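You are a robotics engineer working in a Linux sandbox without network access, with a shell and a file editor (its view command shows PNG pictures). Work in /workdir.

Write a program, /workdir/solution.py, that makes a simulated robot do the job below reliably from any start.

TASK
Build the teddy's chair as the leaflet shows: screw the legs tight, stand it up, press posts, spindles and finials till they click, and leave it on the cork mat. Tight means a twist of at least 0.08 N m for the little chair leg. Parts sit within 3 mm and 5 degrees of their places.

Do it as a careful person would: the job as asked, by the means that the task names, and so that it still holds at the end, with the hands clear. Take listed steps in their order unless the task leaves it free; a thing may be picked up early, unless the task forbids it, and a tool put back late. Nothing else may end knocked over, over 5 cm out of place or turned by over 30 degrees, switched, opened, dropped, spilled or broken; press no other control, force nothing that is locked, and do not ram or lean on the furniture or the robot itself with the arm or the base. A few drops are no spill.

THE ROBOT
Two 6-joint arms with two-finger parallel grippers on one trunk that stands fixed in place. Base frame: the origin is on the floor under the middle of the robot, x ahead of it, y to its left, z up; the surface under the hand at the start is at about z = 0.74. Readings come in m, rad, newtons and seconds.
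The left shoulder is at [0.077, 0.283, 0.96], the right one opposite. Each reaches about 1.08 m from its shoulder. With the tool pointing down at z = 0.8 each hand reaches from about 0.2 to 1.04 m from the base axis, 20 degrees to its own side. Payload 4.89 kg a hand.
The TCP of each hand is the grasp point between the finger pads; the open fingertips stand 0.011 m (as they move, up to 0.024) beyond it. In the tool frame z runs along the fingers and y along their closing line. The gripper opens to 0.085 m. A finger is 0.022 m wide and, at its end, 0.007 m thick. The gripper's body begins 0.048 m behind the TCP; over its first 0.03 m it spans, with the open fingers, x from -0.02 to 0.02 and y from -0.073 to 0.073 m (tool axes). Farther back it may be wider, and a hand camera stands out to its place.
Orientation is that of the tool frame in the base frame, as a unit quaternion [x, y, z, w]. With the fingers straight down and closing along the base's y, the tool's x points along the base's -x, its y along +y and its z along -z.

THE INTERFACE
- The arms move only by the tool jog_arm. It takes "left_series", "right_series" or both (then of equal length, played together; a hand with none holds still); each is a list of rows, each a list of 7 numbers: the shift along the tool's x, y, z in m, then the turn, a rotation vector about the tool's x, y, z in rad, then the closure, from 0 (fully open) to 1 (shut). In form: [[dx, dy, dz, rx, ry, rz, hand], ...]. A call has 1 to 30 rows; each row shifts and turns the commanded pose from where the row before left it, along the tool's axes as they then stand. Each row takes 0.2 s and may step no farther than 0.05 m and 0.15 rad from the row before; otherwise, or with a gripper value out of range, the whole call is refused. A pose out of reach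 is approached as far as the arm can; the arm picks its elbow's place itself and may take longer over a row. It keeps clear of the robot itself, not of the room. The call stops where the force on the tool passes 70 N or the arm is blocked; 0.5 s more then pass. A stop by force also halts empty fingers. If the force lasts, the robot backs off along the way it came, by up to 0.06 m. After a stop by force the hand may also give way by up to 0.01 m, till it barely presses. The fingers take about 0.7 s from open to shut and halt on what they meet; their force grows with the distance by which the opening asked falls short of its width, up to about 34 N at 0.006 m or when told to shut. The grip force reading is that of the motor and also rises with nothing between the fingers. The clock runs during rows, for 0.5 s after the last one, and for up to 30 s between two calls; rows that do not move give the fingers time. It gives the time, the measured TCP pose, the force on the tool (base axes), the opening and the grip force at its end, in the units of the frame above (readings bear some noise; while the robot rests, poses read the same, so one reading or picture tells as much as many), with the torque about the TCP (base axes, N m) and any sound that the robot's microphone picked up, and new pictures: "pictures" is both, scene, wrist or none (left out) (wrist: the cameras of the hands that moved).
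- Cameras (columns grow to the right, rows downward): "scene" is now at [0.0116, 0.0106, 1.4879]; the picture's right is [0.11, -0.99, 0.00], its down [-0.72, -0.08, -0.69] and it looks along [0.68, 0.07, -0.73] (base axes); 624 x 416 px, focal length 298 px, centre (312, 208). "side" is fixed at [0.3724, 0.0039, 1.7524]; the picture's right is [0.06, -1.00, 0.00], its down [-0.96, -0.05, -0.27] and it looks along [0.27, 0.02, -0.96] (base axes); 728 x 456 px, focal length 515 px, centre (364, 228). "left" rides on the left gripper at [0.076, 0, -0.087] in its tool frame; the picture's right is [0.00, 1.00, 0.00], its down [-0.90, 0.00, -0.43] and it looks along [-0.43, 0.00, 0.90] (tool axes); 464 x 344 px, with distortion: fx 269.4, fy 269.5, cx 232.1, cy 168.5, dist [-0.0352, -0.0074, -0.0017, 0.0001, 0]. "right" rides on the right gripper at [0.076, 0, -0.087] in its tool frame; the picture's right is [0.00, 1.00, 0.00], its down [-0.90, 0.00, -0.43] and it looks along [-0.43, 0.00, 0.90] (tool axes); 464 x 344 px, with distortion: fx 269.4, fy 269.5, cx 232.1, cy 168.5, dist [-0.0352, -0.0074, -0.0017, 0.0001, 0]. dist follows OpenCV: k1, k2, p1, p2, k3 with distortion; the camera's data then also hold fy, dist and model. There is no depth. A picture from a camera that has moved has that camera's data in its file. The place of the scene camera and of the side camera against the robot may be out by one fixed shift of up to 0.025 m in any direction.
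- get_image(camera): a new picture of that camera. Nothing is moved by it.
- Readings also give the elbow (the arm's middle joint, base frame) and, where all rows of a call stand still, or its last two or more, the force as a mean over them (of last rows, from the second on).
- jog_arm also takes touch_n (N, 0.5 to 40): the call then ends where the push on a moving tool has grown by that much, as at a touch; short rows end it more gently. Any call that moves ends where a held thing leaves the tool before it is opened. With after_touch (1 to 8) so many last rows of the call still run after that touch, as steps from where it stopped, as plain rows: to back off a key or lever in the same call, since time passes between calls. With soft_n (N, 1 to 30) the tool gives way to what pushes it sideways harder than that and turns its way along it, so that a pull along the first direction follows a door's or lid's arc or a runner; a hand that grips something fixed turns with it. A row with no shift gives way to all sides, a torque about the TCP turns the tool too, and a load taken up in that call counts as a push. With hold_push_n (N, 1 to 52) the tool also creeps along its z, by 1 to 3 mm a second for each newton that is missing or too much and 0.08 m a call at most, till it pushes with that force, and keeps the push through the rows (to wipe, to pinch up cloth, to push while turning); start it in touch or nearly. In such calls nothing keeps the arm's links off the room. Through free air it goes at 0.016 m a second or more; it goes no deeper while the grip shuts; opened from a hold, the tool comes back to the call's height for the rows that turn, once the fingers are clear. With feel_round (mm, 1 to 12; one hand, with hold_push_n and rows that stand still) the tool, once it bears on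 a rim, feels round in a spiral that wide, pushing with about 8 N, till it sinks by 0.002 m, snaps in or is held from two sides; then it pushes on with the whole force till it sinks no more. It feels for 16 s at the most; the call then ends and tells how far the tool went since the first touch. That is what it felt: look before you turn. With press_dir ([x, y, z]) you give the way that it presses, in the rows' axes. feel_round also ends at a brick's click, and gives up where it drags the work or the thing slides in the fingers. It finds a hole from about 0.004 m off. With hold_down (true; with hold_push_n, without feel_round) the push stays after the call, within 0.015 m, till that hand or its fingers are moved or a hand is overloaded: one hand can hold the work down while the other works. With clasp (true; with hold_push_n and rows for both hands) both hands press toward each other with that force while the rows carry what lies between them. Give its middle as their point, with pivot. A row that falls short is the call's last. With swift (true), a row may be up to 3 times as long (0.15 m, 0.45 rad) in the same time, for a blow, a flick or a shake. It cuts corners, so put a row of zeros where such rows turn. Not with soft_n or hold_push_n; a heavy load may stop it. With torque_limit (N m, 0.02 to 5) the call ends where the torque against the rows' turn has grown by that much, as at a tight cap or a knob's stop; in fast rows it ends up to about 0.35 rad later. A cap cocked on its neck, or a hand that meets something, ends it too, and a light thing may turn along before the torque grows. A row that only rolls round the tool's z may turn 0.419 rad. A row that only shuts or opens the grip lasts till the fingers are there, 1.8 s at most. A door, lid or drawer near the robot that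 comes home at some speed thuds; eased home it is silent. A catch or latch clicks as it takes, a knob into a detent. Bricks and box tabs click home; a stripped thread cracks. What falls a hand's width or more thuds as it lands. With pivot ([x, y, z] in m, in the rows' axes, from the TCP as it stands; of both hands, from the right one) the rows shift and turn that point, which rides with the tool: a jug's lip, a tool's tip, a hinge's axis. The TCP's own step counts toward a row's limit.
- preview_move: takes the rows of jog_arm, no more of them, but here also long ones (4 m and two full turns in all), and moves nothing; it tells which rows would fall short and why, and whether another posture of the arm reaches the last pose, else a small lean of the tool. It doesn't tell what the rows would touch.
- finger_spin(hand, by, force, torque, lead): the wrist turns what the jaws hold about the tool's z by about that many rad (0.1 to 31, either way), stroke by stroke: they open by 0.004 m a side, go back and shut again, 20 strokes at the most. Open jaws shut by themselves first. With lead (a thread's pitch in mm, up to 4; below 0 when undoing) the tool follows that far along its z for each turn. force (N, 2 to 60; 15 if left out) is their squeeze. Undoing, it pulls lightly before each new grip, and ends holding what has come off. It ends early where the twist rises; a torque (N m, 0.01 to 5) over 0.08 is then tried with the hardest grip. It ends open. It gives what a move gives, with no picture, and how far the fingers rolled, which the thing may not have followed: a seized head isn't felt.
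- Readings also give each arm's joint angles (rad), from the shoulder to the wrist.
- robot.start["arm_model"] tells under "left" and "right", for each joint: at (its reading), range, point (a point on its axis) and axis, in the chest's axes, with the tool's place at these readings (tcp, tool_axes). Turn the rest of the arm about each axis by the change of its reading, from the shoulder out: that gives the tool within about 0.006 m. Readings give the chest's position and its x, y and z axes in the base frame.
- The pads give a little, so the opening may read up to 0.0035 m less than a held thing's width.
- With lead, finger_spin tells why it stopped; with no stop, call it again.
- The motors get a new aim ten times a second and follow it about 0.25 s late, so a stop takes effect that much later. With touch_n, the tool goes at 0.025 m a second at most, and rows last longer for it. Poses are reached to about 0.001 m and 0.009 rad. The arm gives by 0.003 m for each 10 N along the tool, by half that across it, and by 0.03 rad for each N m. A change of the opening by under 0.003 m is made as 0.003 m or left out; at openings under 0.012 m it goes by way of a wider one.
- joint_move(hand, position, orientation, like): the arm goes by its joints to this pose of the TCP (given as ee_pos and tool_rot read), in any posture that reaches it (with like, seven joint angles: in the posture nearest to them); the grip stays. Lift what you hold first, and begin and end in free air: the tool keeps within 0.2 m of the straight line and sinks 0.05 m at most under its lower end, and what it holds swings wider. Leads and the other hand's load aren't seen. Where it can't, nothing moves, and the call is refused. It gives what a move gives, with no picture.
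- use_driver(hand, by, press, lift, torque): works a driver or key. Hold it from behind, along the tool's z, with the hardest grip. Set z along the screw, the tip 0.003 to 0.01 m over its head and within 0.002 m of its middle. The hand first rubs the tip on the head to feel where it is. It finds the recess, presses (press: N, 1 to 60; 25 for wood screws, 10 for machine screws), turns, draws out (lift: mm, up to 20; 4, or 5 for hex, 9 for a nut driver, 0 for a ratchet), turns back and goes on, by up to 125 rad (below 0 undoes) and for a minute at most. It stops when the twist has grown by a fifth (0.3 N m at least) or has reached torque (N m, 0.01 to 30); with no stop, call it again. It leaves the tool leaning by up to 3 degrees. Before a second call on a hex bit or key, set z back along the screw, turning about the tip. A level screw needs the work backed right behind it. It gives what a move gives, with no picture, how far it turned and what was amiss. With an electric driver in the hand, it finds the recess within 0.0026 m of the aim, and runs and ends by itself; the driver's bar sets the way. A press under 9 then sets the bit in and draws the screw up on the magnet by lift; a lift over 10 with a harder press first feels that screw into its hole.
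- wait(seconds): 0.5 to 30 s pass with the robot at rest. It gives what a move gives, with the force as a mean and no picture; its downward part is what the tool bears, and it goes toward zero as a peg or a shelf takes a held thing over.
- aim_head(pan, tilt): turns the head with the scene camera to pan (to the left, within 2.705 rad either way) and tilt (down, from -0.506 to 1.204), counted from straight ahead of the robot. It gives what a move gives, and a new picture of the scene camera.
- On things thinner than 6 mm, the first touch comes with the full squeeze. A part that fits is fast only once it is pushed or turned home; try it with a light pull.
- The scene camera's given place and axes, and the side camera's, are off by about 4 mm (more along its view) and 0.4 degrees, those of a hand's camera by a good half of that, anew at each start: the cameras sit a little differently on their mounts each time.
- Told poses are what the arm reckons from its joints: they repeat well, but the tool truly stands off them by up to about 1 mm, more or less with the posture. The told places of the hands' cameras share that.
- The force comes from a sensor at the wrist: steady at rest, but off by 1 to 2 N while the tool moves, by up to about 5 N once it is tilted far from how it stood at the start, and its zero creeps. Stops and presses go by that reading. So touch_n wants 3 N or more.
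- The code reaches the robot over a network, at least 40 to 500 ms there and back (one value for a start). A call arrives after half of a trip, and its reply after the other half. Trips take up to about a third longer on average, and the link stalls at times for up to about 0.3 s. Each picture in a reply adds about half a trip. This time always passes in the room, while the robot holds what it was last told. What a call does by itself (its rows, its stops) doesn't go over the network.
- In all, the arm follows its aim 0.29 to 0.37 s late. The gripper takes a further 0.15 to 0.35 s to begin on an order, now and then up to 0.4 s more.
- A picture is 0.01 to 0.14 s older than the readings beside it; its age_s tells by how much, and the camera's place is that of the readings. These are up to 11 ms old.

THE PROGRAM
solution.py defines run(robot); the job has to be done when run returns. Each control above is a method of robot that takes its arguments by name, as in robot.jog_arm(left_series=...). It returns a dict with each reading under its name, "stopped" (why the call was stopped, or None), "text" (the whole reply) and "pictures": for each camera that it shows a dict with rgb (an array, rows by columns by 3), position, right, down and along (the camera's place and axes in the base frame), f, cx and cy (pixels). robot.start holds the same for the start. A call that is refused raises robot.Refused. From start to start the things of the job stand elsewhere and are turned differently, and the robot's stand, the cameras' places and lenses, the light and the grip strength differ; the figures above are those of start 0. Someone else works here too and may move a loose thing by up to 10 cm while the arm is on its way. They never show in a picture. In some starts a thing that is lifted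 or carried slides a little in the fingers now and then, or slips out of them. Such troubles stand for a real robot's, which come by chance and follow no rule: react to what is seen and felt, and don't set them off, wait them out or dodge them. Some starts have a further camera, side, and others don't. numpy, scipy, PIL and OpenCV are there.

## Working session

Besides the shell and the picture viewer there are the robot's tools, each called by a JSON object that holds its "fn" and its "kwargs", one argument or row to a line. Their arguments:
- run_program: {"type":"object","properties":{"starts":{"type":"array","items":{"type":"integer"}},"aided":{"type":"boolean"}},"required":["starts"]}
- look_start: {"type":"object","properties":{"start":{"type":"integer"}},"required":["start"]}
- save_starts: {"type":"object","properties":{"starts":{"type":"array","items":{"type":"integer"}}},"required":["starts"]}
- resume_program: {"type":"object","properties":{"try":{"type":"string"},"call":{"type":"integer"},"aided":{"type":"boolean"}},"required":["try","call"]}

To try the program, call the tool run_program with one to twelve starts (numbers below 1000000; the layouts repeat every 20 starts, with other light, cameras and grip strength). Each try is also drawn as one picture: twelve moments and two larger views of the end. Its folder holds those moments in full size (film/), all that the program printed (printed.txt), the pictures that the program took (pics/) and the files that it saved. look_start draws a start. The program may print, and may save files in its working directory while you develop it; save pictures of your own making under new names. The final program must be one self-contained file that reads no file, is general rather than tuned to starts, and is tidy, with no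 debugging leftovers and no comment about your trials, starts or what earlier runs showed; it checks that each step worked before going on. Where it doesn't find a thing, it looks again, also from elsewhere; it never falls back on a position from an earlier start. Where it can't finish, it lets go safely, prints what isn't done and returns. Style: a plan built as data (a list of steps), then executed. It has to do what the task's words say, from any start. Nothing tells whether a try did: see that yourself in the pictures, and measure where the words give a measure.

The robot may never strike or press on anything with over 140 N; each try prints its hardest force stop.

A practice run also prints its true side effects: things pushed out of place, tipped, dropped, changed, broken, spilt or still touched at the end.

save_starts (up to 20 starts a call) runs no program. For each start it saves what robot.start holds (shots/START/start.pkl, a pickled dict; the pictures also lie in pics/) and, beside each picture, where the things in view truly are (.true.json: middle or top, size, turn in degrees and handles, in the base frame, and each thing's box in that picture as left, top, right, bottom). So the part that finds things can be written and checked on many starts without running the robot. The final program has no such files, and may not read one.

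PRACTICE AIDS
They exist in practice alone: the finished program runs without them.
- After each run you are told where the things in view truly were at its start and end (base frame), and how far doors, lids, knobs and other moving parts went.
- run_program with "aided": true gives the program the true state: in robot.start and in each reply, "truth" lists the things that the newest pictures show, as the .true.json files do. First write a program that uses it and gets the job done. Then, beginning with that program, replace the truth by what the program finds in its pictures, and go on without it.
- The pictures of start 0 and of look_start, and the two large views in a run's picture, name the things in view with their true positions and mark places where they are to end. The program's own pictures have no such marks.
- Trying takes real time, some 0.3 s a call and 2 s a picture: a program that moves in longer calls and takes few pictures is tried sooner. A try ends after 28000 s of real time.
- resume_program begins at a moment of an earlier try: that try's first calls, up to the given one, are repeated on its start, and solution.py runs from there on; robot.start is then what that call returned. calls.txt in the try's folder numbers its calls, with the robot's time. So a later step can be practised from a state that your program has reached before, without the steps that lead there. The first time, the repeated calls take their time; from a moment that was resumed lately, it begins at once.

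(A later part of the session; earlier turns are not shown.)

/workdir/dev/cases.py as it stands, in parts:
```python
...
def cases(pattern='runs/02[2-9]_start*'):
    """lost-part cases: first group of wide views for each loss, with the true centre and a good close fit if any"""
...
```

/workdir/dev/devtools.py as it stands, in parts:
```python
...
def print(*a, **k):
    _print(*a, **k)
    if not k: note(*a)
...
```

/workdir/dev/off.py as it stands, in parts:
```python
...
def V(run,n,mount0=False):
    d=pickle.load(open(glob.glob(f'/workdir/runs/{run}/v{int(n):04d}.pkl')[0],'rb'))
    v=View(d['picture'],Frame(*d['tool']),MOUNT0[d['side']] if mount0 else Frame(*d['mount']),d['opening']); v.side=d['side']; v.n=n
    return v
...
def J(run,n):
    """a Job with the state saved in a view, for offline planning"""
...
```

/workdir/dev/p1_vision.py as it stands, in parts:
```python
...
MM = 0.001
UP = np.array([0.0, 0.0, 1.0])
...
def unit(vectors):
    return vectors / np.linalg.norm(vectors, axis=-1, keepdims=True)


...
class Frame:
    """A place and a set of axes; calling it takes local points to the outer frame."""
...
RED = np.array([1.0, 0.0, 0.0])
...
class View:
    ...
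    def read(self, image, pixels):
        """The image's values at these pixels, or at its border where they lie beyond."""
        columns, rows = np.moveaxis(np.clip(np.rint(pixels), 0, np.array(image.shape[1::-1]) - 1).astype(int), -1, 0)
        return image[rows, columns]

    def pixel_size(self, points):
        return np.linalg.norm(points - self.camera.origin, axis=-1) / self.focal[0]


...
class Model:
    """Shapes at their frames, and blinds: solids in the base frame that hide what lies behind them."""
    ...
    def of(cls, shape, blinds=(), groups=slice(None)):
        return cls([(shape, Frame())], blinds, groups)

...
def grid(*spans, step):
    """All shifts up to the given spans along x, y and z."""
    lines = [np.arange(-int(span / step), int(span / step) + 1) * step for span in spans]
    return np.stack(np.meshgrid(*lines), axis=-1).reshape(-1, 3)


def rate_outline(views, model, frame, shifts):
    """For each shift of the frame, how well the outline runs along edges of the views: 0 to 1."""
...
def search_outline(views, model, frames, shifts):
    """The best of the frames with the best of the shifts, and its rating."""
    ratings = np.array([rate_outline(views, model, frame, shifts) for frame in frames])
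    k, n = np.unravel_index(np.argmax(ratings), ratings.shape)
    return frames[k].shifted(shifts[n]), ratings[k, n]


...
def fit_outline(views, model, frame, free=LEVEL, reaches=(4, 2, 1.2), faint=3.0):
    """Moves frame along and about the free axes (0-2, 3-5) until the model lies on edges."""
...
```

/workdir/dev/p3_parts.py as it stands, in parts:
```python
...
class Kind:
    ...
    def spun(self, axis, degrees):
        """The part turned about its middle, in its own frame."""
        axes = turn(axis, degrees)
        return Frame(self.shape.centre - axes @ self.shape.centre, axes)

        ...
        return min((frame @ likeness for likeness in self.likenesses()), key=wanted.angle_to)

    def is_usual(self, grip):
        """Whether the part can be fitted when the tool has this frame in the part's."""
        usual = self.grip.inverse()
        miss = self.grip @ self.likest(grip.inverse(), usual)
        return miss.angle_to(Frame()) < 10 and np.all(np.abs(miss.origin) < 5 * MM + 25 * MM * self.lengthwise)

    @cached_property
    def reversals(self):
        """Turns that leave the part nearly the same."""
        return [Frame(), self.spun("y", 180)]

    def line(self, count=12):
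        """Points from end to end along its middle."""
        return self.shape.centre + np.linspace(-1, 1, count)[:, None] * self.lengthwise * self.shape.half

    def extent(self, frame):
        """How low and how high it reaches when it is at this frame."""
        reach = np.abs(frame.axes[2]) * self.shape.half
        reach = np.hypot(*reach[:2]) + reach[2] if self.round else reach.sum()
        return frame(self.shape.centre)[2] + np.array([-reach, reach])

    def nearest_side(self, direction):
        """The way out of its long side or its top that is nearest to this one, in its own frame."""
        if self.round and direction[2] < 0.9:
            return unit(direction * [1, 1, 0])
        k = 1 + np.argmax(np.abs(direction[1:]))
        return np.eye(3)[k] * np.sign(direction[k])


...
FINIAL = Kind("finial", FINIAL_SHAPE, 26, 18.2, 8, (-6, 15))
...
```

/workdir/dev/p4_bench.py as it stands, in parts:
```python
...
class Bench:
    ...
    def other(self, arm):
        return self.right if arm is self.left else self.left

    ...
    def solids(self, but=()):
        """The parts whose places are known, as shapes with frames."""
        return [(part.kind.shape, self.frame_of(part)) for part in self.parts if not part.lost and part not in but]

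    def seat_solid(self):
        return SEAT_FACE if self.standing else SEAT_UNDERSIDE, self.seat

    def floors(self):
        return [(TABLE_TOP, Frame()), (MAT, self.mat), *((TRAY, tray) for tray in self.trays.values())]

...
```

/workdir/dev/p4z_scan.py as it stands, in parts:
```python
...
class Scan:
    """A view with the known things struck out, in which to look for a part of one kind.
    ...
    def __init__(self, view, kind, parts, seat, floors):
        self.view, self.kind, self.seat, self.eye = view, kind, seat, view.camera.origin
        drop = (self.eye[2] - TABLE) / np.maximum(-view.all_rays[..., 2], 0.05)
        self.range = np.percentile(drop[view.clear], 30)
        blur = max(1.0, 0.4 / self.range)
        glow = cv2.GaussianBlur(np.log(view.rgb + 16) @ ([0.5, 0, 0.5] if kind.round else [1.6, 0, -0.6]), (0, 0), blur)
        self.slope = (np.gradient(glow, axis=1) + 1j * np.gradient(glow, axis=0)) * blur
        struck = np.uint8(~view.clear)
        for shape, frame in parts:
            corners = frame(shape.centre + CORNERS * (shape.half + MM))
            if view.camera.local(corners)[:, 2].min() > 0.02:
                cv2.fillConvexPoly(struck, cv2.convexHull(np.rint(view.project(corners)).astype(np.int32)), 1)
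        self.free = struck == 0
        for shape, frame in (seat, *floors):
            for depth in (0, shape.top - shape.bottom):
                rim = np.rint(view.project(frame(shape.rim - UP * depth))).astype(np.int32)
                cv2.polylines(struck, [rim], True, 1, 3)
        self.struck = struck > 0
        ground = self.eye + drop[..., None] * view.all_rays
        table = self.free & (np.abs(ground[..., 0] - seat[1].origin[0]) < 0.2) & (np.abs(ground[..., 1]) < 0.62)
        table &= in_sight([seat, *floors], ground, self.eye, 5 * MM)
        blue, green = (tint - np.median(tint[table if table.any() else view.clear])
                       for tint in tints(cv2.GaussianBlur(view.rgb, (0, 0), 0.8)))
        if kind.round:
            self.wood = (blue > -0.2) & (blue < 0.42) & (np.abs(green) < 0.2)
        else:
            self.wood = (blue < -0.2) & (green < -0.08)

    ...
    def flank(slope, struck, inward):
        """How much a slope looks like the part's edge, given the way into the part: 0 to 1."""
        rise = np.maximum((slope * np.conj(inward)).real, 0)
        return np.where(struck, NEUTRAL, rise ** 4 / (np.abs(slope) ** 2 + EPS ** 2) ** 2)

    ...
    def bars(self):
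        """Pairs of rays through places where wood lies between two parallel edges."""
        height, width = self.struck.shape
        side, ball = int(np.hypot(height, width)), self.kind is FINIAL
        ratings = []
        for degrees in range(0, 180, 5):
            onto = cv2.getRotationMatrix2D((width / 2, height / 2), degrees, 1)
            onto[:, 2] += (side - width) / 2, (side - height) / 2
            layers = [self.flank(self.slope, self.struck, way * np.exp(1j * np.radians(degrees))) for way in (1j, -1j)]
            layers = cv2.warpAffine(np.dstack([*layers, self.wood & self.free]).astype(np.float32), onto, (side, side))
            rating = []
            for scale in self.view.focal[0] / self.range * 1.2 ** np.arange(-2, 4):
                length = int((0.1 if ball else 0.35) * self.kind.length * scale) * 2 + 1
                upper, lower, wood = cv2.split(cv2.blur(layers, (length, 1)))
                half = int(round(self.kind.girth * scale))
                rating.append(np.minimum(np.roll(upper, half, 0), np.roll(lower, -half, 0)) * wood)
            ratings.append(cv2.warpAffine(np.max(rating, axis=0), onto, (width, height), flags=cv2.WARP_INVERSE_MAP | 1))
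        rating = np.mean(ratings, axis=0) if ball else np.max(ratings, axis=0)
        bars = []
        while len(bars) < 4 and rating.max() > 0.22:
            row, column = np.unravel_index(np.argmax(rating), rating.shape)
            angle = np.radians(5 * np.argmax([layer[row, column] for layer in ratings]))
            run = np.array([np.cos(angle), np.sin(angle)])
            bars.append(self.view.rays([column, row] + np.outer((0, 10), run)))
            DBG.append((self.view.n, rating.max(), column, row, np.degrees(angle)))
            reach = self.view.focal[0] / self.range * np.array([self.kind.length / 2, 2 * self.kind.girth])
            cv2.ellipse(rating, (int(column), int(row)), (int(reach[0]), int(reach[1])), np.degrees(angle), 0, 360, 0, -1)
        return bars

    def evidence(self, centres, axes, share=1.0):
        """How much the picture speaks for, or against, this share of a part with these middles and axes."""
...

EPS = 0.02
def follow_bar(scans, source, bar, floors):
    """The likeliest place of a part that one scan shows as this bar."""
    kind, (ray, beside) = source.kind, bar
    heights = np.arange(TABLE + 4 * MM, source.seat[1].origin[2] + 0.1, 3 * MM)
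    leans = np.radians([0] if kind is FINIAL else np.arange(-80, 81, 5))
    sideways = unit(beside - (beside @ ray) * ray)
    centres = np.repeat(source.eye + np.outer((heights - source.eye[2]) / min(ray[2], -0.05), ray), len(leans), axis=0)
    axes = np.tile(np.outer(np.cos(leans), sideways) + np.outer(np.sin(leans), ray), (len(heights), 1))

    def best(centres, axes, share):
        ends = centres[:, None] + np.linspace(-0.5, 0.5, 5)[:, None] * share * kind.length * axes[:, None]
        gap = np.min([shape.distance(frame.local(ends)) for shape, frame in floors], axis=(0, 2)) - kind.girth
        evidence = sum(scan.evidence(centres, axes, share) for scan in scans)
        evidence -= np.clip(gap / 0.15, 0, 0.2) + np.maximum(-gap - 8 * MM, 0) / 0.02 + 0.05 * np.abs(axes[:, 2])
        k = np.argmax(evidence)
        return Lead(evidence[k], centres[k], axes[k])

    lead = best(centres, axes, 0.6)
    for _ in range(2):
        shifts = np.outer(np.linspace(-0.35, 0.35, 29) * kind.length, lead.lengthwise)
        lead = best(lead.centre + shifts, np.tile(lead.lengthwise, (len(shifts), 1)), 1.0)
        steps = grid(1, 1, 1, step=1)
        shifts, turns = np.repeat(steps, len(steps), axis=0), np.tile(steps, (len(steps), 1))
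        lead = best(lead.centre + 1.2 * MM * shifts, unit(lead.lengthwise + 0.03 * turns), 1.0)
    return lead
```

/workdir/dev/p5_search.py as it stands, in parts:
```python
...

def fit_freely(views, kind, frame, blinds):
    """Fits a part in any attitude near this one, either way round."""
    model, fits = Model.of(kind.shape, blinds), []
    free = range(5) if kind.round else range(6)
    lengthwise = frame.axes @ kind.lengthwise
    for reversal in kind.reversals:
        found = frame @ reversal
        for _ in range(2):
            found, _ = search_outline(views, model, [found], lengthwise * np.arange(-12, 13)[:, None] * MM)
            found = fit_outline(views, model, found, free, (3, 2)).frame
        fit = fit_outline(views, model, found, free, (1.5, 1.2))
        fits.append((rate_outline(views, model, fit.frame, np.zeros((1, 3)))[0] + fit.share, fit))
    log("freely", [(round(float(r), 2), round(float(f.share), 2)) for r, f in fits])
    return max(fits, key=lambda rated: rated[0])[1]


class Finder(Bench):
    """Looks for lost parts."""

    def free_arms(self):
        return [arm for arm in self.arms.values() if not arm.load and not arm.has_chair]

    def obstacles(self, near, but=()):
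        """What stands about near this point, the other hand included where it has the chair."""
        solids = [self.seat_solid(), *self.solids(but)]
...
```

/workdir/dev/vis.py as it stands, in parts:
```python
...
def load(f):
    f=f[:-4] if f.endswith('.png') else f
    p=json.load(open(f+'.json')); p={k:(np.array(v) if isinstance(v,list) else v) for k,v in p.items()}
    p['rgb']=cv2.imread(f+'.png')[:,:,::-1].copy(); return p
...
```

```bash
cd /workdir && python3 - <<'E'
p='/workdir/dev/p4z_scan.py'; s=open(p).read()
s=s.replace("(np.abs(slope) ** 2 + EPS ** 2) ** 2","(np.abs(slope) ** 2 + 0.02 ** 2) ** 2").replace("EPS = 0.02\n","")
s=s.replace('''            DBG.append((self.view.n, rating.max(), column, row, np.degrees(angle)))
''','')
s=s.replace('''        ground = self.eye + drop[..., None] * view.all_rays
''','''        ground = self.eye + drop[..., None] * view.all_rays
        self.near = ground[..., 0] < 1.2
''')
s=s.replace('''        rating = np.mean(ratings, axis=0) if ball else np.max(ratings, axis=0)
''','''        rating = (np.mean(ratings, axis=0) if ball else np.max(ratings, axis=0)) * self.near
''')
s=s.replace('''        lead = best(lead.centre + 1.2 * MM * shifts, unit(lead.lengthwise + 0.03 * turns), 1.0)
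    return lead
''','''        lead = best(lead.centre + 1.2 * MM * shifts, unit(lead.lengthwise + 0.03 * turns), 1.0)
    if kind is FINIAL:
        return lead._replace(lengthwise=UP)
    beyond = lead.centre + np.outer((-0.8, 0.8), kind.length * lead.lengthwise)
    going_on = sum(scan.evidence(beyond, np.tile(lead.lengthwise, (2, 1)), 0.4) for scan in scans)
    return lead._replace(evidence=lead.evidence - max(*going_on, 0))


def fit_freely(views, kind, frame, blinds):
    """Fits a part that lies about where this frame puts it, trying the attitudes that look alike."""
    model, free = Model.of(kind.shape, blinds), range(5 if kind.round else 6)
    shifts = grid(*(2 * MM + 0.1 * kind.length * kind.lengthwise), step=2 * MM)

    def shifted(guess):
        return search_outline(views, model, [guess], shifts @ guess.axes.T)

    fits = []
    for found, _ in sorted((shifted(frame @ attitude) for attitude in kind.attitudes), key=lambda pair: -pair[1])[:4]:
        found, _ = shifted(fit_outline(views, model, found, free, (3, 2)).frame)
        fit = fit_outline(views, model, found, free, (3, 2, 1.5, 1.2))
        fits.append((rate_outline(views, model, fit.frame, np.zeros((1, 3)))[0] + fit.share, fit))
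    log("freely", [(round(float(r), 2), round(float(f.share), 2)) for r, f in fits])
    return max(fits, key=lambda rated: rated[0])[1]


def sightings(scans, floors, blinds):
    """Fits of the part at the few places that the scans speak most for."""
    kind, fits = scans[0].kind, []
    leads = sorted((follow_bar(scans, scan, bar, floors) for scan in scans for bar in scan.bars),
                   key=lambda lead: -lead.evidence)
    while leads and leads[0].evidence > 0.05 and len(fits) < 3:
        lead = leads[0]
        leads = [other for other in leads if np.linalg.norm(other.centre - lead.centre) > 25 * MM]
        views = [scan.view for scan in scans if scan.evidence(lead.centre[None], lead.lengthwise[None])[0] > 0.05]
        views.sort(key=lambda view: view.pixel_size(lead.centre))
        if views:
            fits.append(fit_freely(views[:3], kind, kind.along(lead.centre, lead.lengthwise), blinds))
            log("lead", round(lead.evidence, 2), lead.centre / MM, lead.lengthwise, len(views), round(fits[-1].share, 2))
    return fits
''')
open(p,'w').write(s)
p='/workdir/dev/p5_search.py'; s=open(p).read()
s=s[:s.index("def fit_freely")]+s[s.index("class Finder"):]
open(p,'w').write(s)
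p='/workdir/dev/p3_parts.py'; s=open(p).read()
old=s[s.index("    @cached_property\n    def reversals"):s.index("    def line(self")]
s=s.replace(old,'''    @cached_property
    def attitudes(self):
        """Turns that leave the part looking much the same."""
        if not self.round:
            return [self.spun("x", roll) @ self.spun("y", flip) for roll in range(0, 180, 15) for flip in (0, 180)]
        if self.length > 4 * self.girth:
            return [Frame(), self.spun("y", 180)]
        return [Frame(), *(self.spun("zy"[::-1], (tilt, heading)) for tilt in (55, 90, 125) for heading in range(0, 360, 24))]

    def along(self, centre, lengthwise):
        """A frame that puts its middle at this point and its length this way."""
        side = unit(np.cross(UP, lengthwise) + 1e-9 * np.cross(RED, lengthwise))
        up = np.cross(lengthwise, side)
        axes = np.c_[-up, side, lengthwise] if self.round else np.c_[lengthwise, side, up]
        return Frame(centre - axes @ self.shape.centre, axes)

'''.replace('"zy"[::-1]','"yz"').replace("np.cross(RED, lengthwise)","np.cross((1, 0, 0), lengthwise)"))
open(p,'w').write(s)
E
cat > tmp/s1.py <<'E'
exec(open('/workdir/dev/off.py').read())
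C=pickle.load(open('/workdir/tmp/cases.pkl','rb'))
def log(*a):
    if a[0]=='lead': L.append(a)
for i in (map(int,sys.argv[1:]) if sys.argv[1:] else range(len(C))):
    rn,k,ns,t=C[i]; L=[]
    if t['centre'][2]<0.5: continue
    j=J(rn,ns[0]); part=j.parts[k]; kind=part.kind; t0=time.time()
    scans=[Scan(V(rn,n),kind,j.solids([part]),j.seat_solid(),j.floors()[1:]) for n in ns]
    fits=sightings(scans,[j.seat_solid(),*j.floors()],[j.seat_solid(),*j.solids([part]),*j.floors()[2:]])
    c=np.array(t['centre'])
    print(i,kind.name,f'{time.time()-t0:.0f}s',[(float(l[1]),l[4],float(l[5]),np.round((f.frame(kind.shape.centre)-c)/MM)) for l,f in zip(L,fits)],flush=True)
E
(python3 tmp/s1.py 0 1 2 3 4 5 6 7 8 9 10 > tmp/a.txt 2>&1 &  python3 tmp/s1.py 11 12 13 15 16 17 18 19 21 22 > tmp/b.txt 2>&1; wait); cat tmp/a.txt tmp/b.txt | sed 's/array//g; s/  */ /g'
```

```text
0 leg 21s [(3.48, 8, 0.84, ([ 2., 2., -4.])), (1.74, 7, 0.69, ([-4., 11., 11.])), (0.43, 3, 0.49, ([119., 15., 29.]))]
1 short post 27s [(2.32, 6, 0.73, ([258., 189., -29.])), (1.41, 7, 0.91, ([ 0., -0., 1.])), (1.41, 5, 0.75, ([302., 187., 44.]))]
2 armrest 22s [(1.65, 7, 0.91, ([-0., -1., 1.]))]
3 armrest 19s [(1.24, 3, 0.83, ([-0., -0., 2.]))]
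4 leg 24s [(3.29, 8, 0.97, ([ 0., 1., -1.])), (1.71, 7, 0.97, ([ 0., 1., -1.])), (0.61, 5, 0.47, ([ 354., -272., -8.]))]
5 leg 23s [(3.81, 9, 0.93, ([ 1., 1., -1.])), (0.52, 5, 0.47, ([ 143., -270., -11.])), (0.43, 6, 0.53, ([ 139., -320., -11.]))]
6 leg 21s [(0.69, 5, 0.56, ([ 228., -476., -76.])), (0.51, 3, 0.68, ([ 341., -451., -47.])), (0.45, 4, 0.51, ([ 201., -423., -58.]))]
7 leg 21s [(3.61, 8, 0.86, ([-0., -0., -1.])), (0.7, 5, 0.62, ([408., -71., -6.])), (0.53, 4, 0.55, ([398., -15., -8.]))]
8 back post 25s [(1.46, 7, 0.82, ([ 1., 0., -2.])), (1.35, 4, 0.62, ([ 279., -19., -159.])), (0.63, 4, 0.52, ([308., -7., -73.]))]
9 short post 25s [(2.29, 6, 0.82, ([-0., 1., 1.])), (1.59, 6, 0.68, ([269., 137., -14.])), (1.2, 4, 0.66, ([304., 137., 68.]))]
10 leg 19s [(2.61, 8, 0.86, ([-1., 0., 0.])), (0.91, 5, 0.53, ([ 278., -255., -27.])), (0.58, 5, 0.55, ([ 274., -300., -11.]))]
11 leg 23s [(3.08, 9, 0.71, ([ 1., -2., -11.])), (1.0, 6, 0.51, ([17., -8., -4.])), (0.87, 5, 0.59, ([ 284., -259., -17.]))]
12 leg 21s [(2.76, 8, 0.79, ([ 1., -0., 1.])), (0.98, 7, 0.86, ([178., 34., 21.])), (0.87, 6, 0.58, ([ 391., -258., -25.]))]
13 leg 21s [(0.96, 7, 0.85, ([-1., 0., 3.])), (0.85, 6, 0.5, ([ 205., -292., -35.])), (0.54, 3, 0.58, ([ 299., -350., 4.]))]
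15 short post 25s [(2.17, 5, 0.64, ([303., 151., -51.])), (1.08, 5, 0.67, ([343., 165., 26.])), (0.81, 4, 0.68, ([339., 182., 29.]))]
16 armrest 20s [(0.41, 4, 0.93, ([-1., -1., 1.])), (0.07, 1, 0.76, ([ 48., -46., 14.]))]
17 spindle 28s [(2.8, 6, 0.93, ([-0., 1., -3.])), (1.56, 5, 0.8, ([278., 63., -15.])), (0.76, 4, 0.73, ([276., 114., -14.]))]
18 back post 25s [(1.69, 6, 0.61, ([197., 246., -87.])), (0.58, 5, 0.58, ([174., 297., -61.])), (0.47, 5, 0.51, ([187., 274., -75.]))]
19 leg 22s [(4.44, 8, 0.95, ([ 1., 1., -1.])), (0.62, 4, 0.53, ([246., -20., -26.])), (0.34, 5, 0.57, ([282., 99., -18.]))]
21 armrest 17s [(2.19, 5, 0.87, ([ -3., -5., -18.]))]
22 spindle 26s [(2.27, 7, 0.75, ([ 0., -1., -3.])), (1.39, 5, 0.68, ([321., 25., -7.])), (0.92, 5, 0.67, ([351., 18., 78.]))]
```

```bash
cd /workdir && wc -l dev/p*.py dev/devtools.py && cat dev/build.sh && cat dev/p1_vision.py
```

```text
   499 dev/p1_vision.py
   259 dev/p2_arm.py
   172 dev/p3_parts.py
   174 dev/p4_bench.py
   165 dev/p4z_scan.py
    84 dev/p5_search.py
    68 dev/p5z_mover.py
   330 dev/p6_handling.py
   213 dev/p7_fitting.py
   183 dev/p8_job.py
    14 dev/profs.py
     8 dev/profs2.py
   126 dev/devtools.py
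  2295 total
#!/bin/bash
# build.sh [statefile] [tail.py]
cd /workdir
{ cat dev/p[0-9]*.py dev/devtools.py; if [ -n "$1" ]; then echo "STATE = $(cat $1)"; else echo "STATE = None"; fi; [ -n "$2" ] && cat $2; } > solution.py
python3 -m py_compile solution.py && echo built
"""Builds the teddy's chair with two arms, guided by the hand cameras and the wrist sensors."""

import itertools
import re
from collections import namedtuple
from functools import cached_property, lru_cache

import cv2
import numpy as np
from scipy.ndimage import gaussian_filter1d, map_coordinates
from scipy.optimize import least_squares
from scipy.spatial.distance import cdist
from scipy.spatial.transform import Rotation

MM = 0.001
UP = np.array([0.0, 0.0, 1.0])


class Trouble(Exception):
    """A step did not work."""


def check(condition, complaint):
    if not condition:
        raise Trouble(complaint)


# ---------------------------------------------------------------- geometry

def turn(axis, degrees):
    return Rotation.from_euler(axis, degrees, degrees=True).as_matrix()


def unit(vectors):
    return vectors / np.linalg.norm(vectors, axis=-1, keepdims=True)


def mm(*values):
    return np.array(values, float) * MM


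def wrap(degrees, period=360.0):
    return (degrees + period / 2) % period - period / 2


class Frame:
    """A place and a set of axes; calling it takes local points to the outer frame."""

    def __init__(self, origin=(0.0, 0.0, 0.0), axes=np.eye(3)):
        self.origin = np.array(origin, float)
        self.axes = np.array(axes, float)

    @classmethod
    def level(cls, origin, yaw=0.0):
        return cls(origin, turn("z", yaw))

    def __call__(self, points):
        return np.asarray(points, float) @ self.axes.T + self.origin

    def __matmul__(self, other):
        return Frame(self(other.origin), self.axes @ other.axes)

    def __repr__(self):
        return f"{np.round(self.origin / MM, 1)} mm, yaw {self.yaw:.2f}, tilt {self.tilt:.2f}"

    def local(self, points):
        return (np.asarray(points, float) - self.origin) @ self.axes

    def inverse(self):
        return Frame(-self.origin @ self.axes, self.axes.T)

    def shifted(self, shift):
        return Frame(self.origin + shift, self.axes)

    def raised(self, height):
        return self.shifted(UP * height)

    def at_height(self, z):
        return self.raised(z - self.origin[2])

    def turned(self, axis, degrees):
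        return Frame(self.origin, self.axes @ turn(axis, degrees))

    def backed(self, distance):
        return self.shifted(-distance * self.axes[:, 2])

    def angle_to(self, other):
        return np.degrees(Rotation.from_matrix(self.axes.T @ other.axes).magnitude())

    def distance_to(self, other):
        return np.linalg.norm(self.origin - other.origin)

    @property
    def yaw(self):
        return np.degrees(np.arctan2(-self.axes[0, 1], self.axes[1, 1]))

    @property
    def tilt(self):
        return np.degrees(np.arccos(np.clip(self.axes[2, 2], -1, 1)))


def pointing_down(yaw=0.0, pitch=0.0):
    """Tool axes with the camera looking toward yaw and the fingers swung that way by pitch."""
    return turn("z", yaw) @ turn("y", 180 - pitch)


# ---------------------------------------------------------------- pictures

CAMERA_PLACE = mm(76, 0, -87)
CAMERA_AXES = np.array([[0, 1, 0], [-0.90254, 0, -0.43061], [-0.43061, 0, 0.90254]]).T
GAZE = turn("y", -19.5) @ UP
RED = np.array([1.0, 0.0, 0.0])
WARM = np.array([1.0, 0.0, -1.0])


def outlook(point, yaw, pitch, distance):
    """The tool's frame from which its camera sees the point at this distance, clear of the fingers."""
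    axes = pointing_down(yaw, pitch)
    return Frame(point - axes @ (CAMERA_PLACE + distance * GAZE), axes)


class View:
    """A picture with its camera. A hand camera's view also knows the tool and its opening."""

    def __init__(self, picture, tool=None, mount=None, opening=None):
        self.rgb = np.asarray(picture["rgb"], np.float32)
        self.focal = np.array([picture["f"], picture.get("fy", picture["f"])])
        self.centre = np.array([picture["cx"], picture["cy"]])
        self.lens = np.array(picture.get("dist", np.zeros(5)), float)
        axes = np.array([picture[key] for key in ("right", "down", "along")], float).T
        self.camera = Frame(picture["position"], Rotation.from_matrix(axes).as_matrix())
        self.tool, self.opening = None, opening
        if tool is not None:
            self.tool = Frame(tool.origin, self.camera.axes @ CAMERA_AXES.T)
            self.camera = self.tool @ mount

    def project(self, points, camera=None):
        local = (camera or self.camera).local(points)
        depth = np.maximum(local[..., 2], 1e-6)
        x, y = np.clip(local[..., 0] / depth, -2, 2), np.clip(local[..., 1] / depth, -2, 2)
        k1, k2, p1, p2, k3 = self.lens
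        square = x * x + y * y
        gain = 1 + np.minimum(square, 2) * (k1 + np.minimum(square, 2) * (k2 + k3))
        bent = np.stack([x * gain + 2 * p1 * x * y + p2 * (square + 2 * x * x),
                         y * gain + p1 * (square + 2 * y * y) + 2 * p2 * x * y], axis=-1)
        return self.centre + self.focal * bent

    def colours(self, points):
        pixels = self.project(points)
        where = [pixels[..., 1], pixels[..., 0]]
        return np.stack([map_coordinates(self.rgb[..., c], where, order=1, mode="nearest")
                         for c in range(3)], axis=-1)

    def shows(self, points, margin=2):
        """Whether the points lie in the picture and are not behind the fingers."""
        pixels = self.project(points)
        size = np.array(self.rgb.shape[1::-1]) - 1
        seen = np.all((pixels >= margin) & (pixels <= size - margin), axis=-1)
        if self.tool is None:
            return seen
        eye = self.tool.local(self.camera.origin)
        ray = self.tool.local(points) - eye
        for face in mm(13, 0, -13):
            share = (face - eye[0]) / np.minimum(ray[..., 0], -1e-6)
            side = np.abs(eye[1] + share * ray[..., 1]) - self.opening / 2
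            back = 27 * MM - (eye[2] + share * ray[..., 2])
            seen &= ~((share < 1) & (back > 0) & (side > -2 * MM) & (side < 12 * MM + 0.7 * back))
        return seen

    def rays(self, pixels):
        matrix = np.array([[self.focal[0], 0, self.centre[0]], [0, self.focal[1], self.centre[1]], [0, 0, 1]])
        flat = cv2.undistortPoints(np.array(pixels, float).reshape(-1, 1, 2), matrix, self.lens)[:, 0]
        return unit(np.c_[flat, np.ones(len(flat))] @ self.camera.axes.T).reshape(*np.shape(pixels)[:-1], 3)

    @cached_property
    def all_rays(self):
        return self.rays(np.stack(np.indices(self.rgb.shape[:2])[::-1], axis=-1))

    @cached_property
    def clear(self):
        """For each pixel, whether it shows the room and not the fingers."""
        return self.shows(self.camera.origin + 0.3 * self.all_rays)

    def edge_field(self, scale):
        """For each pixel a complex number: up to 1 at a clear edge, at twice its normal's angle."""
        logs = cv2.GaussianBlur(np.log(self.rgb + 16), (0, 0), 0.8 * scale)
        slope = (np.gradient(logs, axis=1) + 1j * np.gradient(logs, axis=0)) * scale
        field = np.sum(slope ** 2, axis=-1) / (np.sum(np.abs(slope) ** 2, axis=-1) + 0.03 ** 2) * self.clear
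        real, imaginary = (cv2.GaussianBlur(part, (0, 0), 0.7 * scale) for part in (field.real, field.imag))
        return real + 1j * imaginary

    @cached_property
    def edges(self):
        return self.edge_field(1)

    def read(self, image, pixels):
        """The image's values at these pixels, or at its border where they lie beyond."""
        columns, rows = np.moveaxis(np.clip(np.rint(pixels), 0, np.array(image.shape[1::-1]) - 1).astype(int), -1, 0)
        return image[rows, columns]

    def pixel_size(self, points):
        return np.linalg.norm(points - self.camera.origin, axis=-1) / self.focal[0]


class Map:
    """A view redrawn from straight above, true to scale in the plane of its centre."""

    def __init__(self, view, centre, half, cell):
        self.cell = cell
        counts = np.round(np.broadcast_to(half, 2) / cell).astype(int)
        x, y = np.mgrid[-counts[0]:counts[0] + 1, -counts[1]:counts[1] + 1] * cell
        self.points = centre + np.stack([x, y, np.zeros_like(x)], axis=-1)
        self.rgb = view.colours(self.points)
        self.seen = view.shows(self.points)

    def blurred(self, image, width):
        return cv2.GaussianBlur(np.asarray(image, np.float32), (0, 0), width / self.cell)


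def tints(rgb):
    """Blue and green against red, on a log scale: shade hardly changes them."""
    logs = np.log(rgb + 6.0)
    return logs[..., 2] - logs[..., 0], logs[..., 1] - logs[..., 0]


def match_rectangle(chart, mask, size):
    """The level frame of the rectangle that best covers the mask, and the share it fills."""
    image = np.where(chart.seen, np.where(mask, 1.0, -1.0), 0.0).astype(np.float32)
    reach = int((np.hypot(*size) / 2 + 20 * MM) / chart.cell)
    x, y = np.mgrid[-reach:reach + 1, -reach:reach + 1] * chart.cell
    best = (-np.inf, None)
    for yaw in np.arange(-90, 90, 3.0):
        cos, sin = np.cos(np.radians(yaw)), np.sin(np.radians(yaw))
        outside = np.maximum(np.abs(x * cos + y * sin) - size[0] / 2,
                             np.abs(y * cos - x * sin) - size[1] / 2)
        inner, rim = outside < 0, (outside >= 0) & (outside < 15 * MM)
        kernel = (inner / inner.sum() - 0.5 * rim / rim.sum()).astype(np.float32)
        score = cv2.filter2D(image, -1, kernel, borderType=cv2.BORDER_CONSTANT)
        peak = np.unravel_index(np.argmax(score), score.shape)
        if score[peak] > best[0]:
            best = (score[peak], Frame.level(chart.points[peak], yaw))
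    return best[1], (best[0] + 0.5) / 2


# ---------------------------------------------------------------- shapes

# Points on an outline. The key is the colour mix that drops on the outer side; without a key
# any change of colour counts.
Edges = namedtuple("Edges", "points tangents outward key")


def only(edges, keep):
    return Edges(*(column[keep] for column in edges[:3]), edges.key)


def placed_edges(shape, frame, eye):
    return [Edges(frame(edges.points), edges.tangents @ frame.axes.T, edges.outward @ frame.axes.T, edges.key)
            for edges in shape.edges(frame.local(eye))]


def box_distance(excess):
    """The signed distance from a box, given how far points lie beyond its sides."""
    return np.linalg.norm(np.maximum(excess, 0), axis=-1) + np.minimum(excess.max(axis=-1), 0)


class Board:
    """A flat piece. Corners are x, y, radius, anticlockwise; holes and bores are x, y, radius.

    Holes show as dark spots, while the room is seen through bores. Pegs are shapes with frames.
    """

    def __init__(self, corners, bottom, top, holes=(), bores=(), pegs=(), key=None, spacing=4 * MM):
        self.bottom, self.top = bottom, top
        self.centre = UP * (bottom + top) / 2
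        self.half = np.r_[corners[:, :2].max(axis=0), (top - bottom) / 2]
        self.rounding = corners[:2, 2]
        self.holes, self.bores, self.pegs, self.key = holes, bores, pegs, key
        middles = corners[:, :2] - np.sign(corners[:, :2]) * corners[:, 2:]
        rim = []
        for k, radius in enumerate(corners[:, 2]):
            start = np.arctan2(*np.sign(corners[k, 1::-1])) - np.pi / 4
            for angle in np.arange(start, start + np.pi / 2, spacing / radius):
                normal = np.array([np.cos(angle), np.sin(angle)])
                rim.append([*middles[k] + radius * normal, top, *normal, 0])
            normal = np.array([-np.sin(start), np.cos(start)])
            first, last = (middles[n % 4] + corners[n % 4, 2] * normal for n in (k, k + 1))
            for share in np.arange(0, 1, spacing / np.linalg.norm(last - first)):
                rim.append([*first + share * (last - first), top, *normal, 0])
        self.rim, self.normals = np.split(np.array(rim), 2, axis=1)
        self.side = self.rim[self.normals[:, 1] > 1e-6][:, :2].T
        self.side = self.side[:, np.argsort(self.side[0])]

    @staticmethod
    def ring(x, y, radius, z, key):
        angles = np.linspace(0, 2 * np.pi, int(6 * radius / MM), endpoint=False)
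        radial = np.c_[np.cos(angles), np.sin(angles), np.zeros(len(angles))]
        return Edges([x, y, z] + radius * radial, np.cross(UP, radial), -radial, key)

    def edges(self, eye):
        points = self.rim.copy()
        points[np.sum((eye - points) * self.normals, axis=1) > 0, 2] = self.bottom
        found = [Edges(points, np.cross(UP, self.normals), self.normals, self.key)]
        found += [self.ring(*hole, self.top, RED) for hole in self.holes]
        for bore in self.bores:
            upper, lower = (self.ring(*bore, z, None) for z in (self.top, self.bottom))
            found.append(only(upper, np.sum((eye - upper.points) * upper.outward, axis=1) < 0))
            found.append(lower)
        for peg in self.pegs:
            found += placed_edges(*peg, eye)
        return found

    def distance(self, points):
        excess = np.abs(points - self.centre) - self.half
        radius = np.where(points[..., 0] > 0, *self.rounding)
        beside = box_distance(excess[..., :2] + radius[..., None]) - radius
        return box_distance(np.stack([beside, excess[..., 2]], axis=-1))

    def holds(self, points, margin):
        x, y, z = np.moveaxis(points, -1, 0)
        inside = (np.abs(y) < np.interp(x, *self.side, -1, -1) + margin)
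        inside &= (z > self.bottom - margin) & (z < self.top + margin)
        for across, along, bore in self.bores:
            inside &= np.hypot(x - across, y - along) > bore - margin
        return inside


class Lathe:
    """A turned piece. The profile lists height and radius from the bottom up."""

    def __init__(self, profile, spacing=2.5 * MM):
        self.heights, self.radii = np.transpose(profile)
        self.bottom, self.top, self.spacing = self.heights[0], self.heights[-1], spacing
        self.centre = UP * (self.bottom + self.top) / 2
        self.half = np.array([self.radii.max(), self.radii.max(), (self.top - self.bottom) / 2])
        path = np.array([[self.bottom, 0], *profile, [self.top, 0]])
        along = np.r_[0, np.cumsum(np.linalg.norm(np.diff(path, axis=0), axis=1))]
        fine = np.arange(0, along[-1], 0.02 * MM)
        z, r = (gaussian_filter1d(np.interp(fine, along, column), 20) for column in path.T)
        lean = np.arctan2(-np.gradient(r), np.gradient(z))
        effort = (0.7 * fine + 30 * MM * np.r_[0, np.cumsum(np.abs(np.diff(lean)))]) / spacing
        picks = np.searchsorted(effort, np.arange(1, effort[-1] - 1))
        self.path = z[picks], r[picks], lean[picks]

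    def edges(self, eye):
        z, r, lean = self.path
        cosine = (r + np.tan(lean) * (z - eye[2])) / np.hypot(*eye[:2])
        k = np.tile(np.flatnonzero(np.abs(cosine) < 1), 2)
        angle = np.arctan2(eye[1], eye[0]) + np.arccos(cosine[k]) * np.repeat([1, -1], len(k) // 2)
        radial = np.c_[np.cos(angle), np.sin(angle), np.zeros(len(k))]
        points = r[k, None] * radial + z[k, None] * UP
        outward = np.cos(lean[k, None]) * radial + np.sin(lean[k, None]) * UP
        spread = np.unique(np.round(points / self.spacing), axis=0, return_index=True)[1]
        return [only(Edges(points, np.cross(outward, unit(points - eye)), outward, None), spread)]

    def distance(self, points):
        x, y, z = np.moveaxis(points - self.centre, -1, 0)
        return box_distance(np.stack([np.hypot(x, y), np.abs(z)], axis=-1) - self.half[1:])

    def holds(self, points, margin):
        radius = np.interp(points[..., 2], self.heights, self.radii + margin, 0, 0)
        return np.hypot(points[..., 0], points[..., 1]) < radius


class Model:
    """Shapes at their frames, and blinds: solids in the base frame that hide what lies behind them."""

    SIGHT = np.r_[mm(*np.arange(-14, 14, 0.7)), mm(*np.arange(14, 240, 3))]

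    def __init__(self, members, blinds=(), groups=slice(None)):
        self.members, self.blinds, self.groups = list(members), list(blinds), groups

    @classmethod
    def of(cls, shape, blinds=(), groups=slice(None)):
        return cls([(shape, Frame())], blinds, groups)

    def outline(self, frame, eye):
        """The Edges, in the model's frame, that are seen from eye when it stands at this frame."""
        eye, solids = frame.local(eye), self.members + [(shape, frame.inverse() @ at) for shape, at in self.blinds]
        return [only(edges, ~self.hidden(edges, eye, solids, own)) for own, member in enumerate(self.members)
                for edges in placed_edges(*member, eye)[self.groups]]

    def hidden(self, edges, eye, solids, own):
        starts, rays = edges.points + 0.4 * MM * edges.outward, unit(eye - edges.points)
        hidden = np.zeros(len(starts), bool)
        for k, (shape, frame) in enumerate(solids):
            behind = k == own and isinstance(shape, Lathe)
            sight = self.SIGHT if behind else self.SIGHT[self.SIGHT > 0]
            near = meets(shape, frame.local(starts), rays @ frame.axes, 2 * MM)
            lines = frame.local(starts[near])[:, None] + sight[:, None] * (rays[near] @ frame.axes)[:, None]
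            hidden[near] |= shape.holds(lines, 0.0 if k == own else 0.6 * MM).any(axis=1)
        return hidden


def meets(shape, starts, rays, margin=0.0):
    """Whether rays from these starts pass through the box round the shape."""
    rays = np.where(np.abs(rays) < 1e-9, 1e-9, rays)
    middle, half = (shape.centre - starts) / rays, (shape.half + margin) / np.abs(rays)
    return np.maximum((middle - half).max(axis=-1), 0) < (middle + half).min(axis=-1)


def in_sight(solids, points, eye, margin=0.0):
    """Whether none of the solids stands between eye and the points."""
    rays = eye - points
    return ~np.any([meets(shape, frame.local(points), rays @ frame.axes, margin) for shape, frame in solids], axis=0)


def clearance(solids, points, radii=0.0):
    """The least room between balls about the points and the solids, which are shapes with frames."""
    return min((np.min(shape.distance(frame.local(points)) - radii) for shape, frame in solids), default=1.0)


# ---------------------------------------------------------------- finding shapes in pictures

Fit = namedtuple("Fit", "frame share shares")
SHIFT = (0, 1)
LEVEL = (0, 1, 5)
FLOATING = (0, 1, 2, 5)


def grid(*spans, step):
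    """All shifts up to the given spans along x, y and z."""
    lines = [np.arange(-int(span / step), int(span / step) + 1) * step for span in spans]
    return np.stack(np.meshgrid(*lines), axis=-1).reshape(-1, 3)


def rate_outline(views, model, frame, shifts):
    """For each shift of the frame, how well the outline runs along edges of the views: 0 to 1."""
    total = 0.0
    for view in views:
        edges = model.outline(frame, view.camera.origin)
        points = frame(np.concatenate([e.points for e in edges]))
        tangents = np.concatenate([e.tangents for e in edges]) @ frame.axes.T
        run = (view.project(points + MM * tangents) - view.project(points)) @ [1, 1j]
        found = view.read(view.edges, view.project(points + shifts[:, None]))
        total += np.mean(-(found * np.exp(-2j * np.angle(run))).real, axis=1)
    return total / len(views)


def search_outline(views, model, frames, shifts):
    """The best of the frames with the best of the shifts, and its rating."""
    ratings = np.array([rate_outline(views, model, frame, shifts) for frame in frames])
    k, n = np.unravel_index(np.argmax(ratings), ratings.shape)
    return frames[k].shifted(shifts[n]), ratings[k, n]


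def find_level(views, model, guess, span, turning, free=LEVEL):
    """Fits a thing that stands level within span and turning (degrees) of the guess."""
    frames = [guess @ Frame.level((0, 0, 0), yaw) for yaw in np.arange(-(turning // 2), turning // 2 + 1) * 2]
    frame, _ = search_outline(views, model, frames, grid(span, span, 0, step=max(1.5 * MM, span / 40)))
    return fit_outline(views, model, frame, free if turning else SHIFT, reaches=(3, 2, 1.2))


def measure_edges(view, frame, edges, reach):
    """For each edge point: its place, the way across it, and the offset and strength found."""
    points = frame(edges.points)
    across = unit(np.cross(points - view.camera.origin, edges.tangents @ frame.axes.T))
    across *= np.sign(np.sum(across * (edges.outward @ frame.axes.T), axis=1))[:, None]
    pixel = view.pixel_size(points)
    count = int(np.ceil(3 * reach / view.pixel_size(frame.origin))) + 2
    step = (reach / (count - 2))
    line = points[:, None] + np.arange(-count - 4, count + 5)[:, None] * step * across[:, None]
    slope = -gaussian_filter1d(view.colours(line), 1.5, axis=1, order=1)[:, 4:-4]
    slope = np.linalg.norm(slope, axis=-1) if edges.key is None else slope @ edges.key
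    peak = 1 + np.argmax(slope[:, 1:-1], axis=1)
    low, mid, high = (slope[np.arange(len(peak)), peak + k] for k in (-1, 0, 1))
    bend = np.minimum(low - 2 * mid + high, -1e-6)
    offset = (peak - count + np.clip((low - high) / (2 * bend), -1, 1)) * step
    strength = np.where((mid >= low) & (mid >= high), mid * pixel / step, 0)
    seen = view.shows(line[:, count + 4 + np.array([-4, 0, 4])]).all(axis=1)
    return points, across, offset, strength, pixel, seen


def fit_outline(views, model, frame, free=LEVEL, reaches=(4, 2, 1.2), faint=3.0):
    """Moves frame along and about the free axes (0-2, 3-5) until the model lies on edges."""
    free = list(free)
    for reach in mm(*reaches):
        found = [(k, measure_edges(view, frame, edges, reach)) for view in views
                 for k, edges in enumerate(model.outline(frame, view.camera.origin))]
        group = np.concatenate([np.full(len(m[0]), k) for k, m in found])
        points, across, offset, strength, pixel, seen = (
            np.concatenate(column) for column in zip(*(m for _, m in found)))
        usable = seen & (strength > faint)
        motion = np.c_[across, np.cross(points - frame.origin, across)]
        motion = np.c_[motion[:, :3] @ frame.axes, motion[:, 3:] @ frame.axes][:, free]
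        swell = np.eye(found[-1][0] + 1)[group]
        design, wanted = np.c_[motion, swell] / pixel[:, None], offset / pixel
        prior = np.diag([1 / (10 * MM) if axis < 3 else 1 / 0.1 for axis in free]
                        + [1 / (0.15 * MM)] * swell.shape[1])
        change = np.zeros(design.shape[1])
        for width in np.geomspace(max(reach / np.median(pixel), 0.6), 0.4, 8):
            weight = usable / (1 + ((wanted - design @ change) / width) ** 2) ** 2
            normal = design.T @ (design * weight[:, None]) + prior ** 2
            change = np.linalg.solve(normal, design.T @ (weight * wanted))
        twist = np.zeros(6)
        twist[free] = change[:len(free)]
        frame = frame @ Frame(twist[:3], Rotation.from_rotvec(twist[3:]).as_matrix())
    good = usable & (np.abs(wanted - design @ change) < 0.8)
    shares = (good @ swell) / np.maximum(seen @ swell, 0.5 * swell.sum(axis=0) + 0.1)
    return Fit(frame, good.sum() / max(seen.sum(), 0.3 * len(seen), 1), shares)
```

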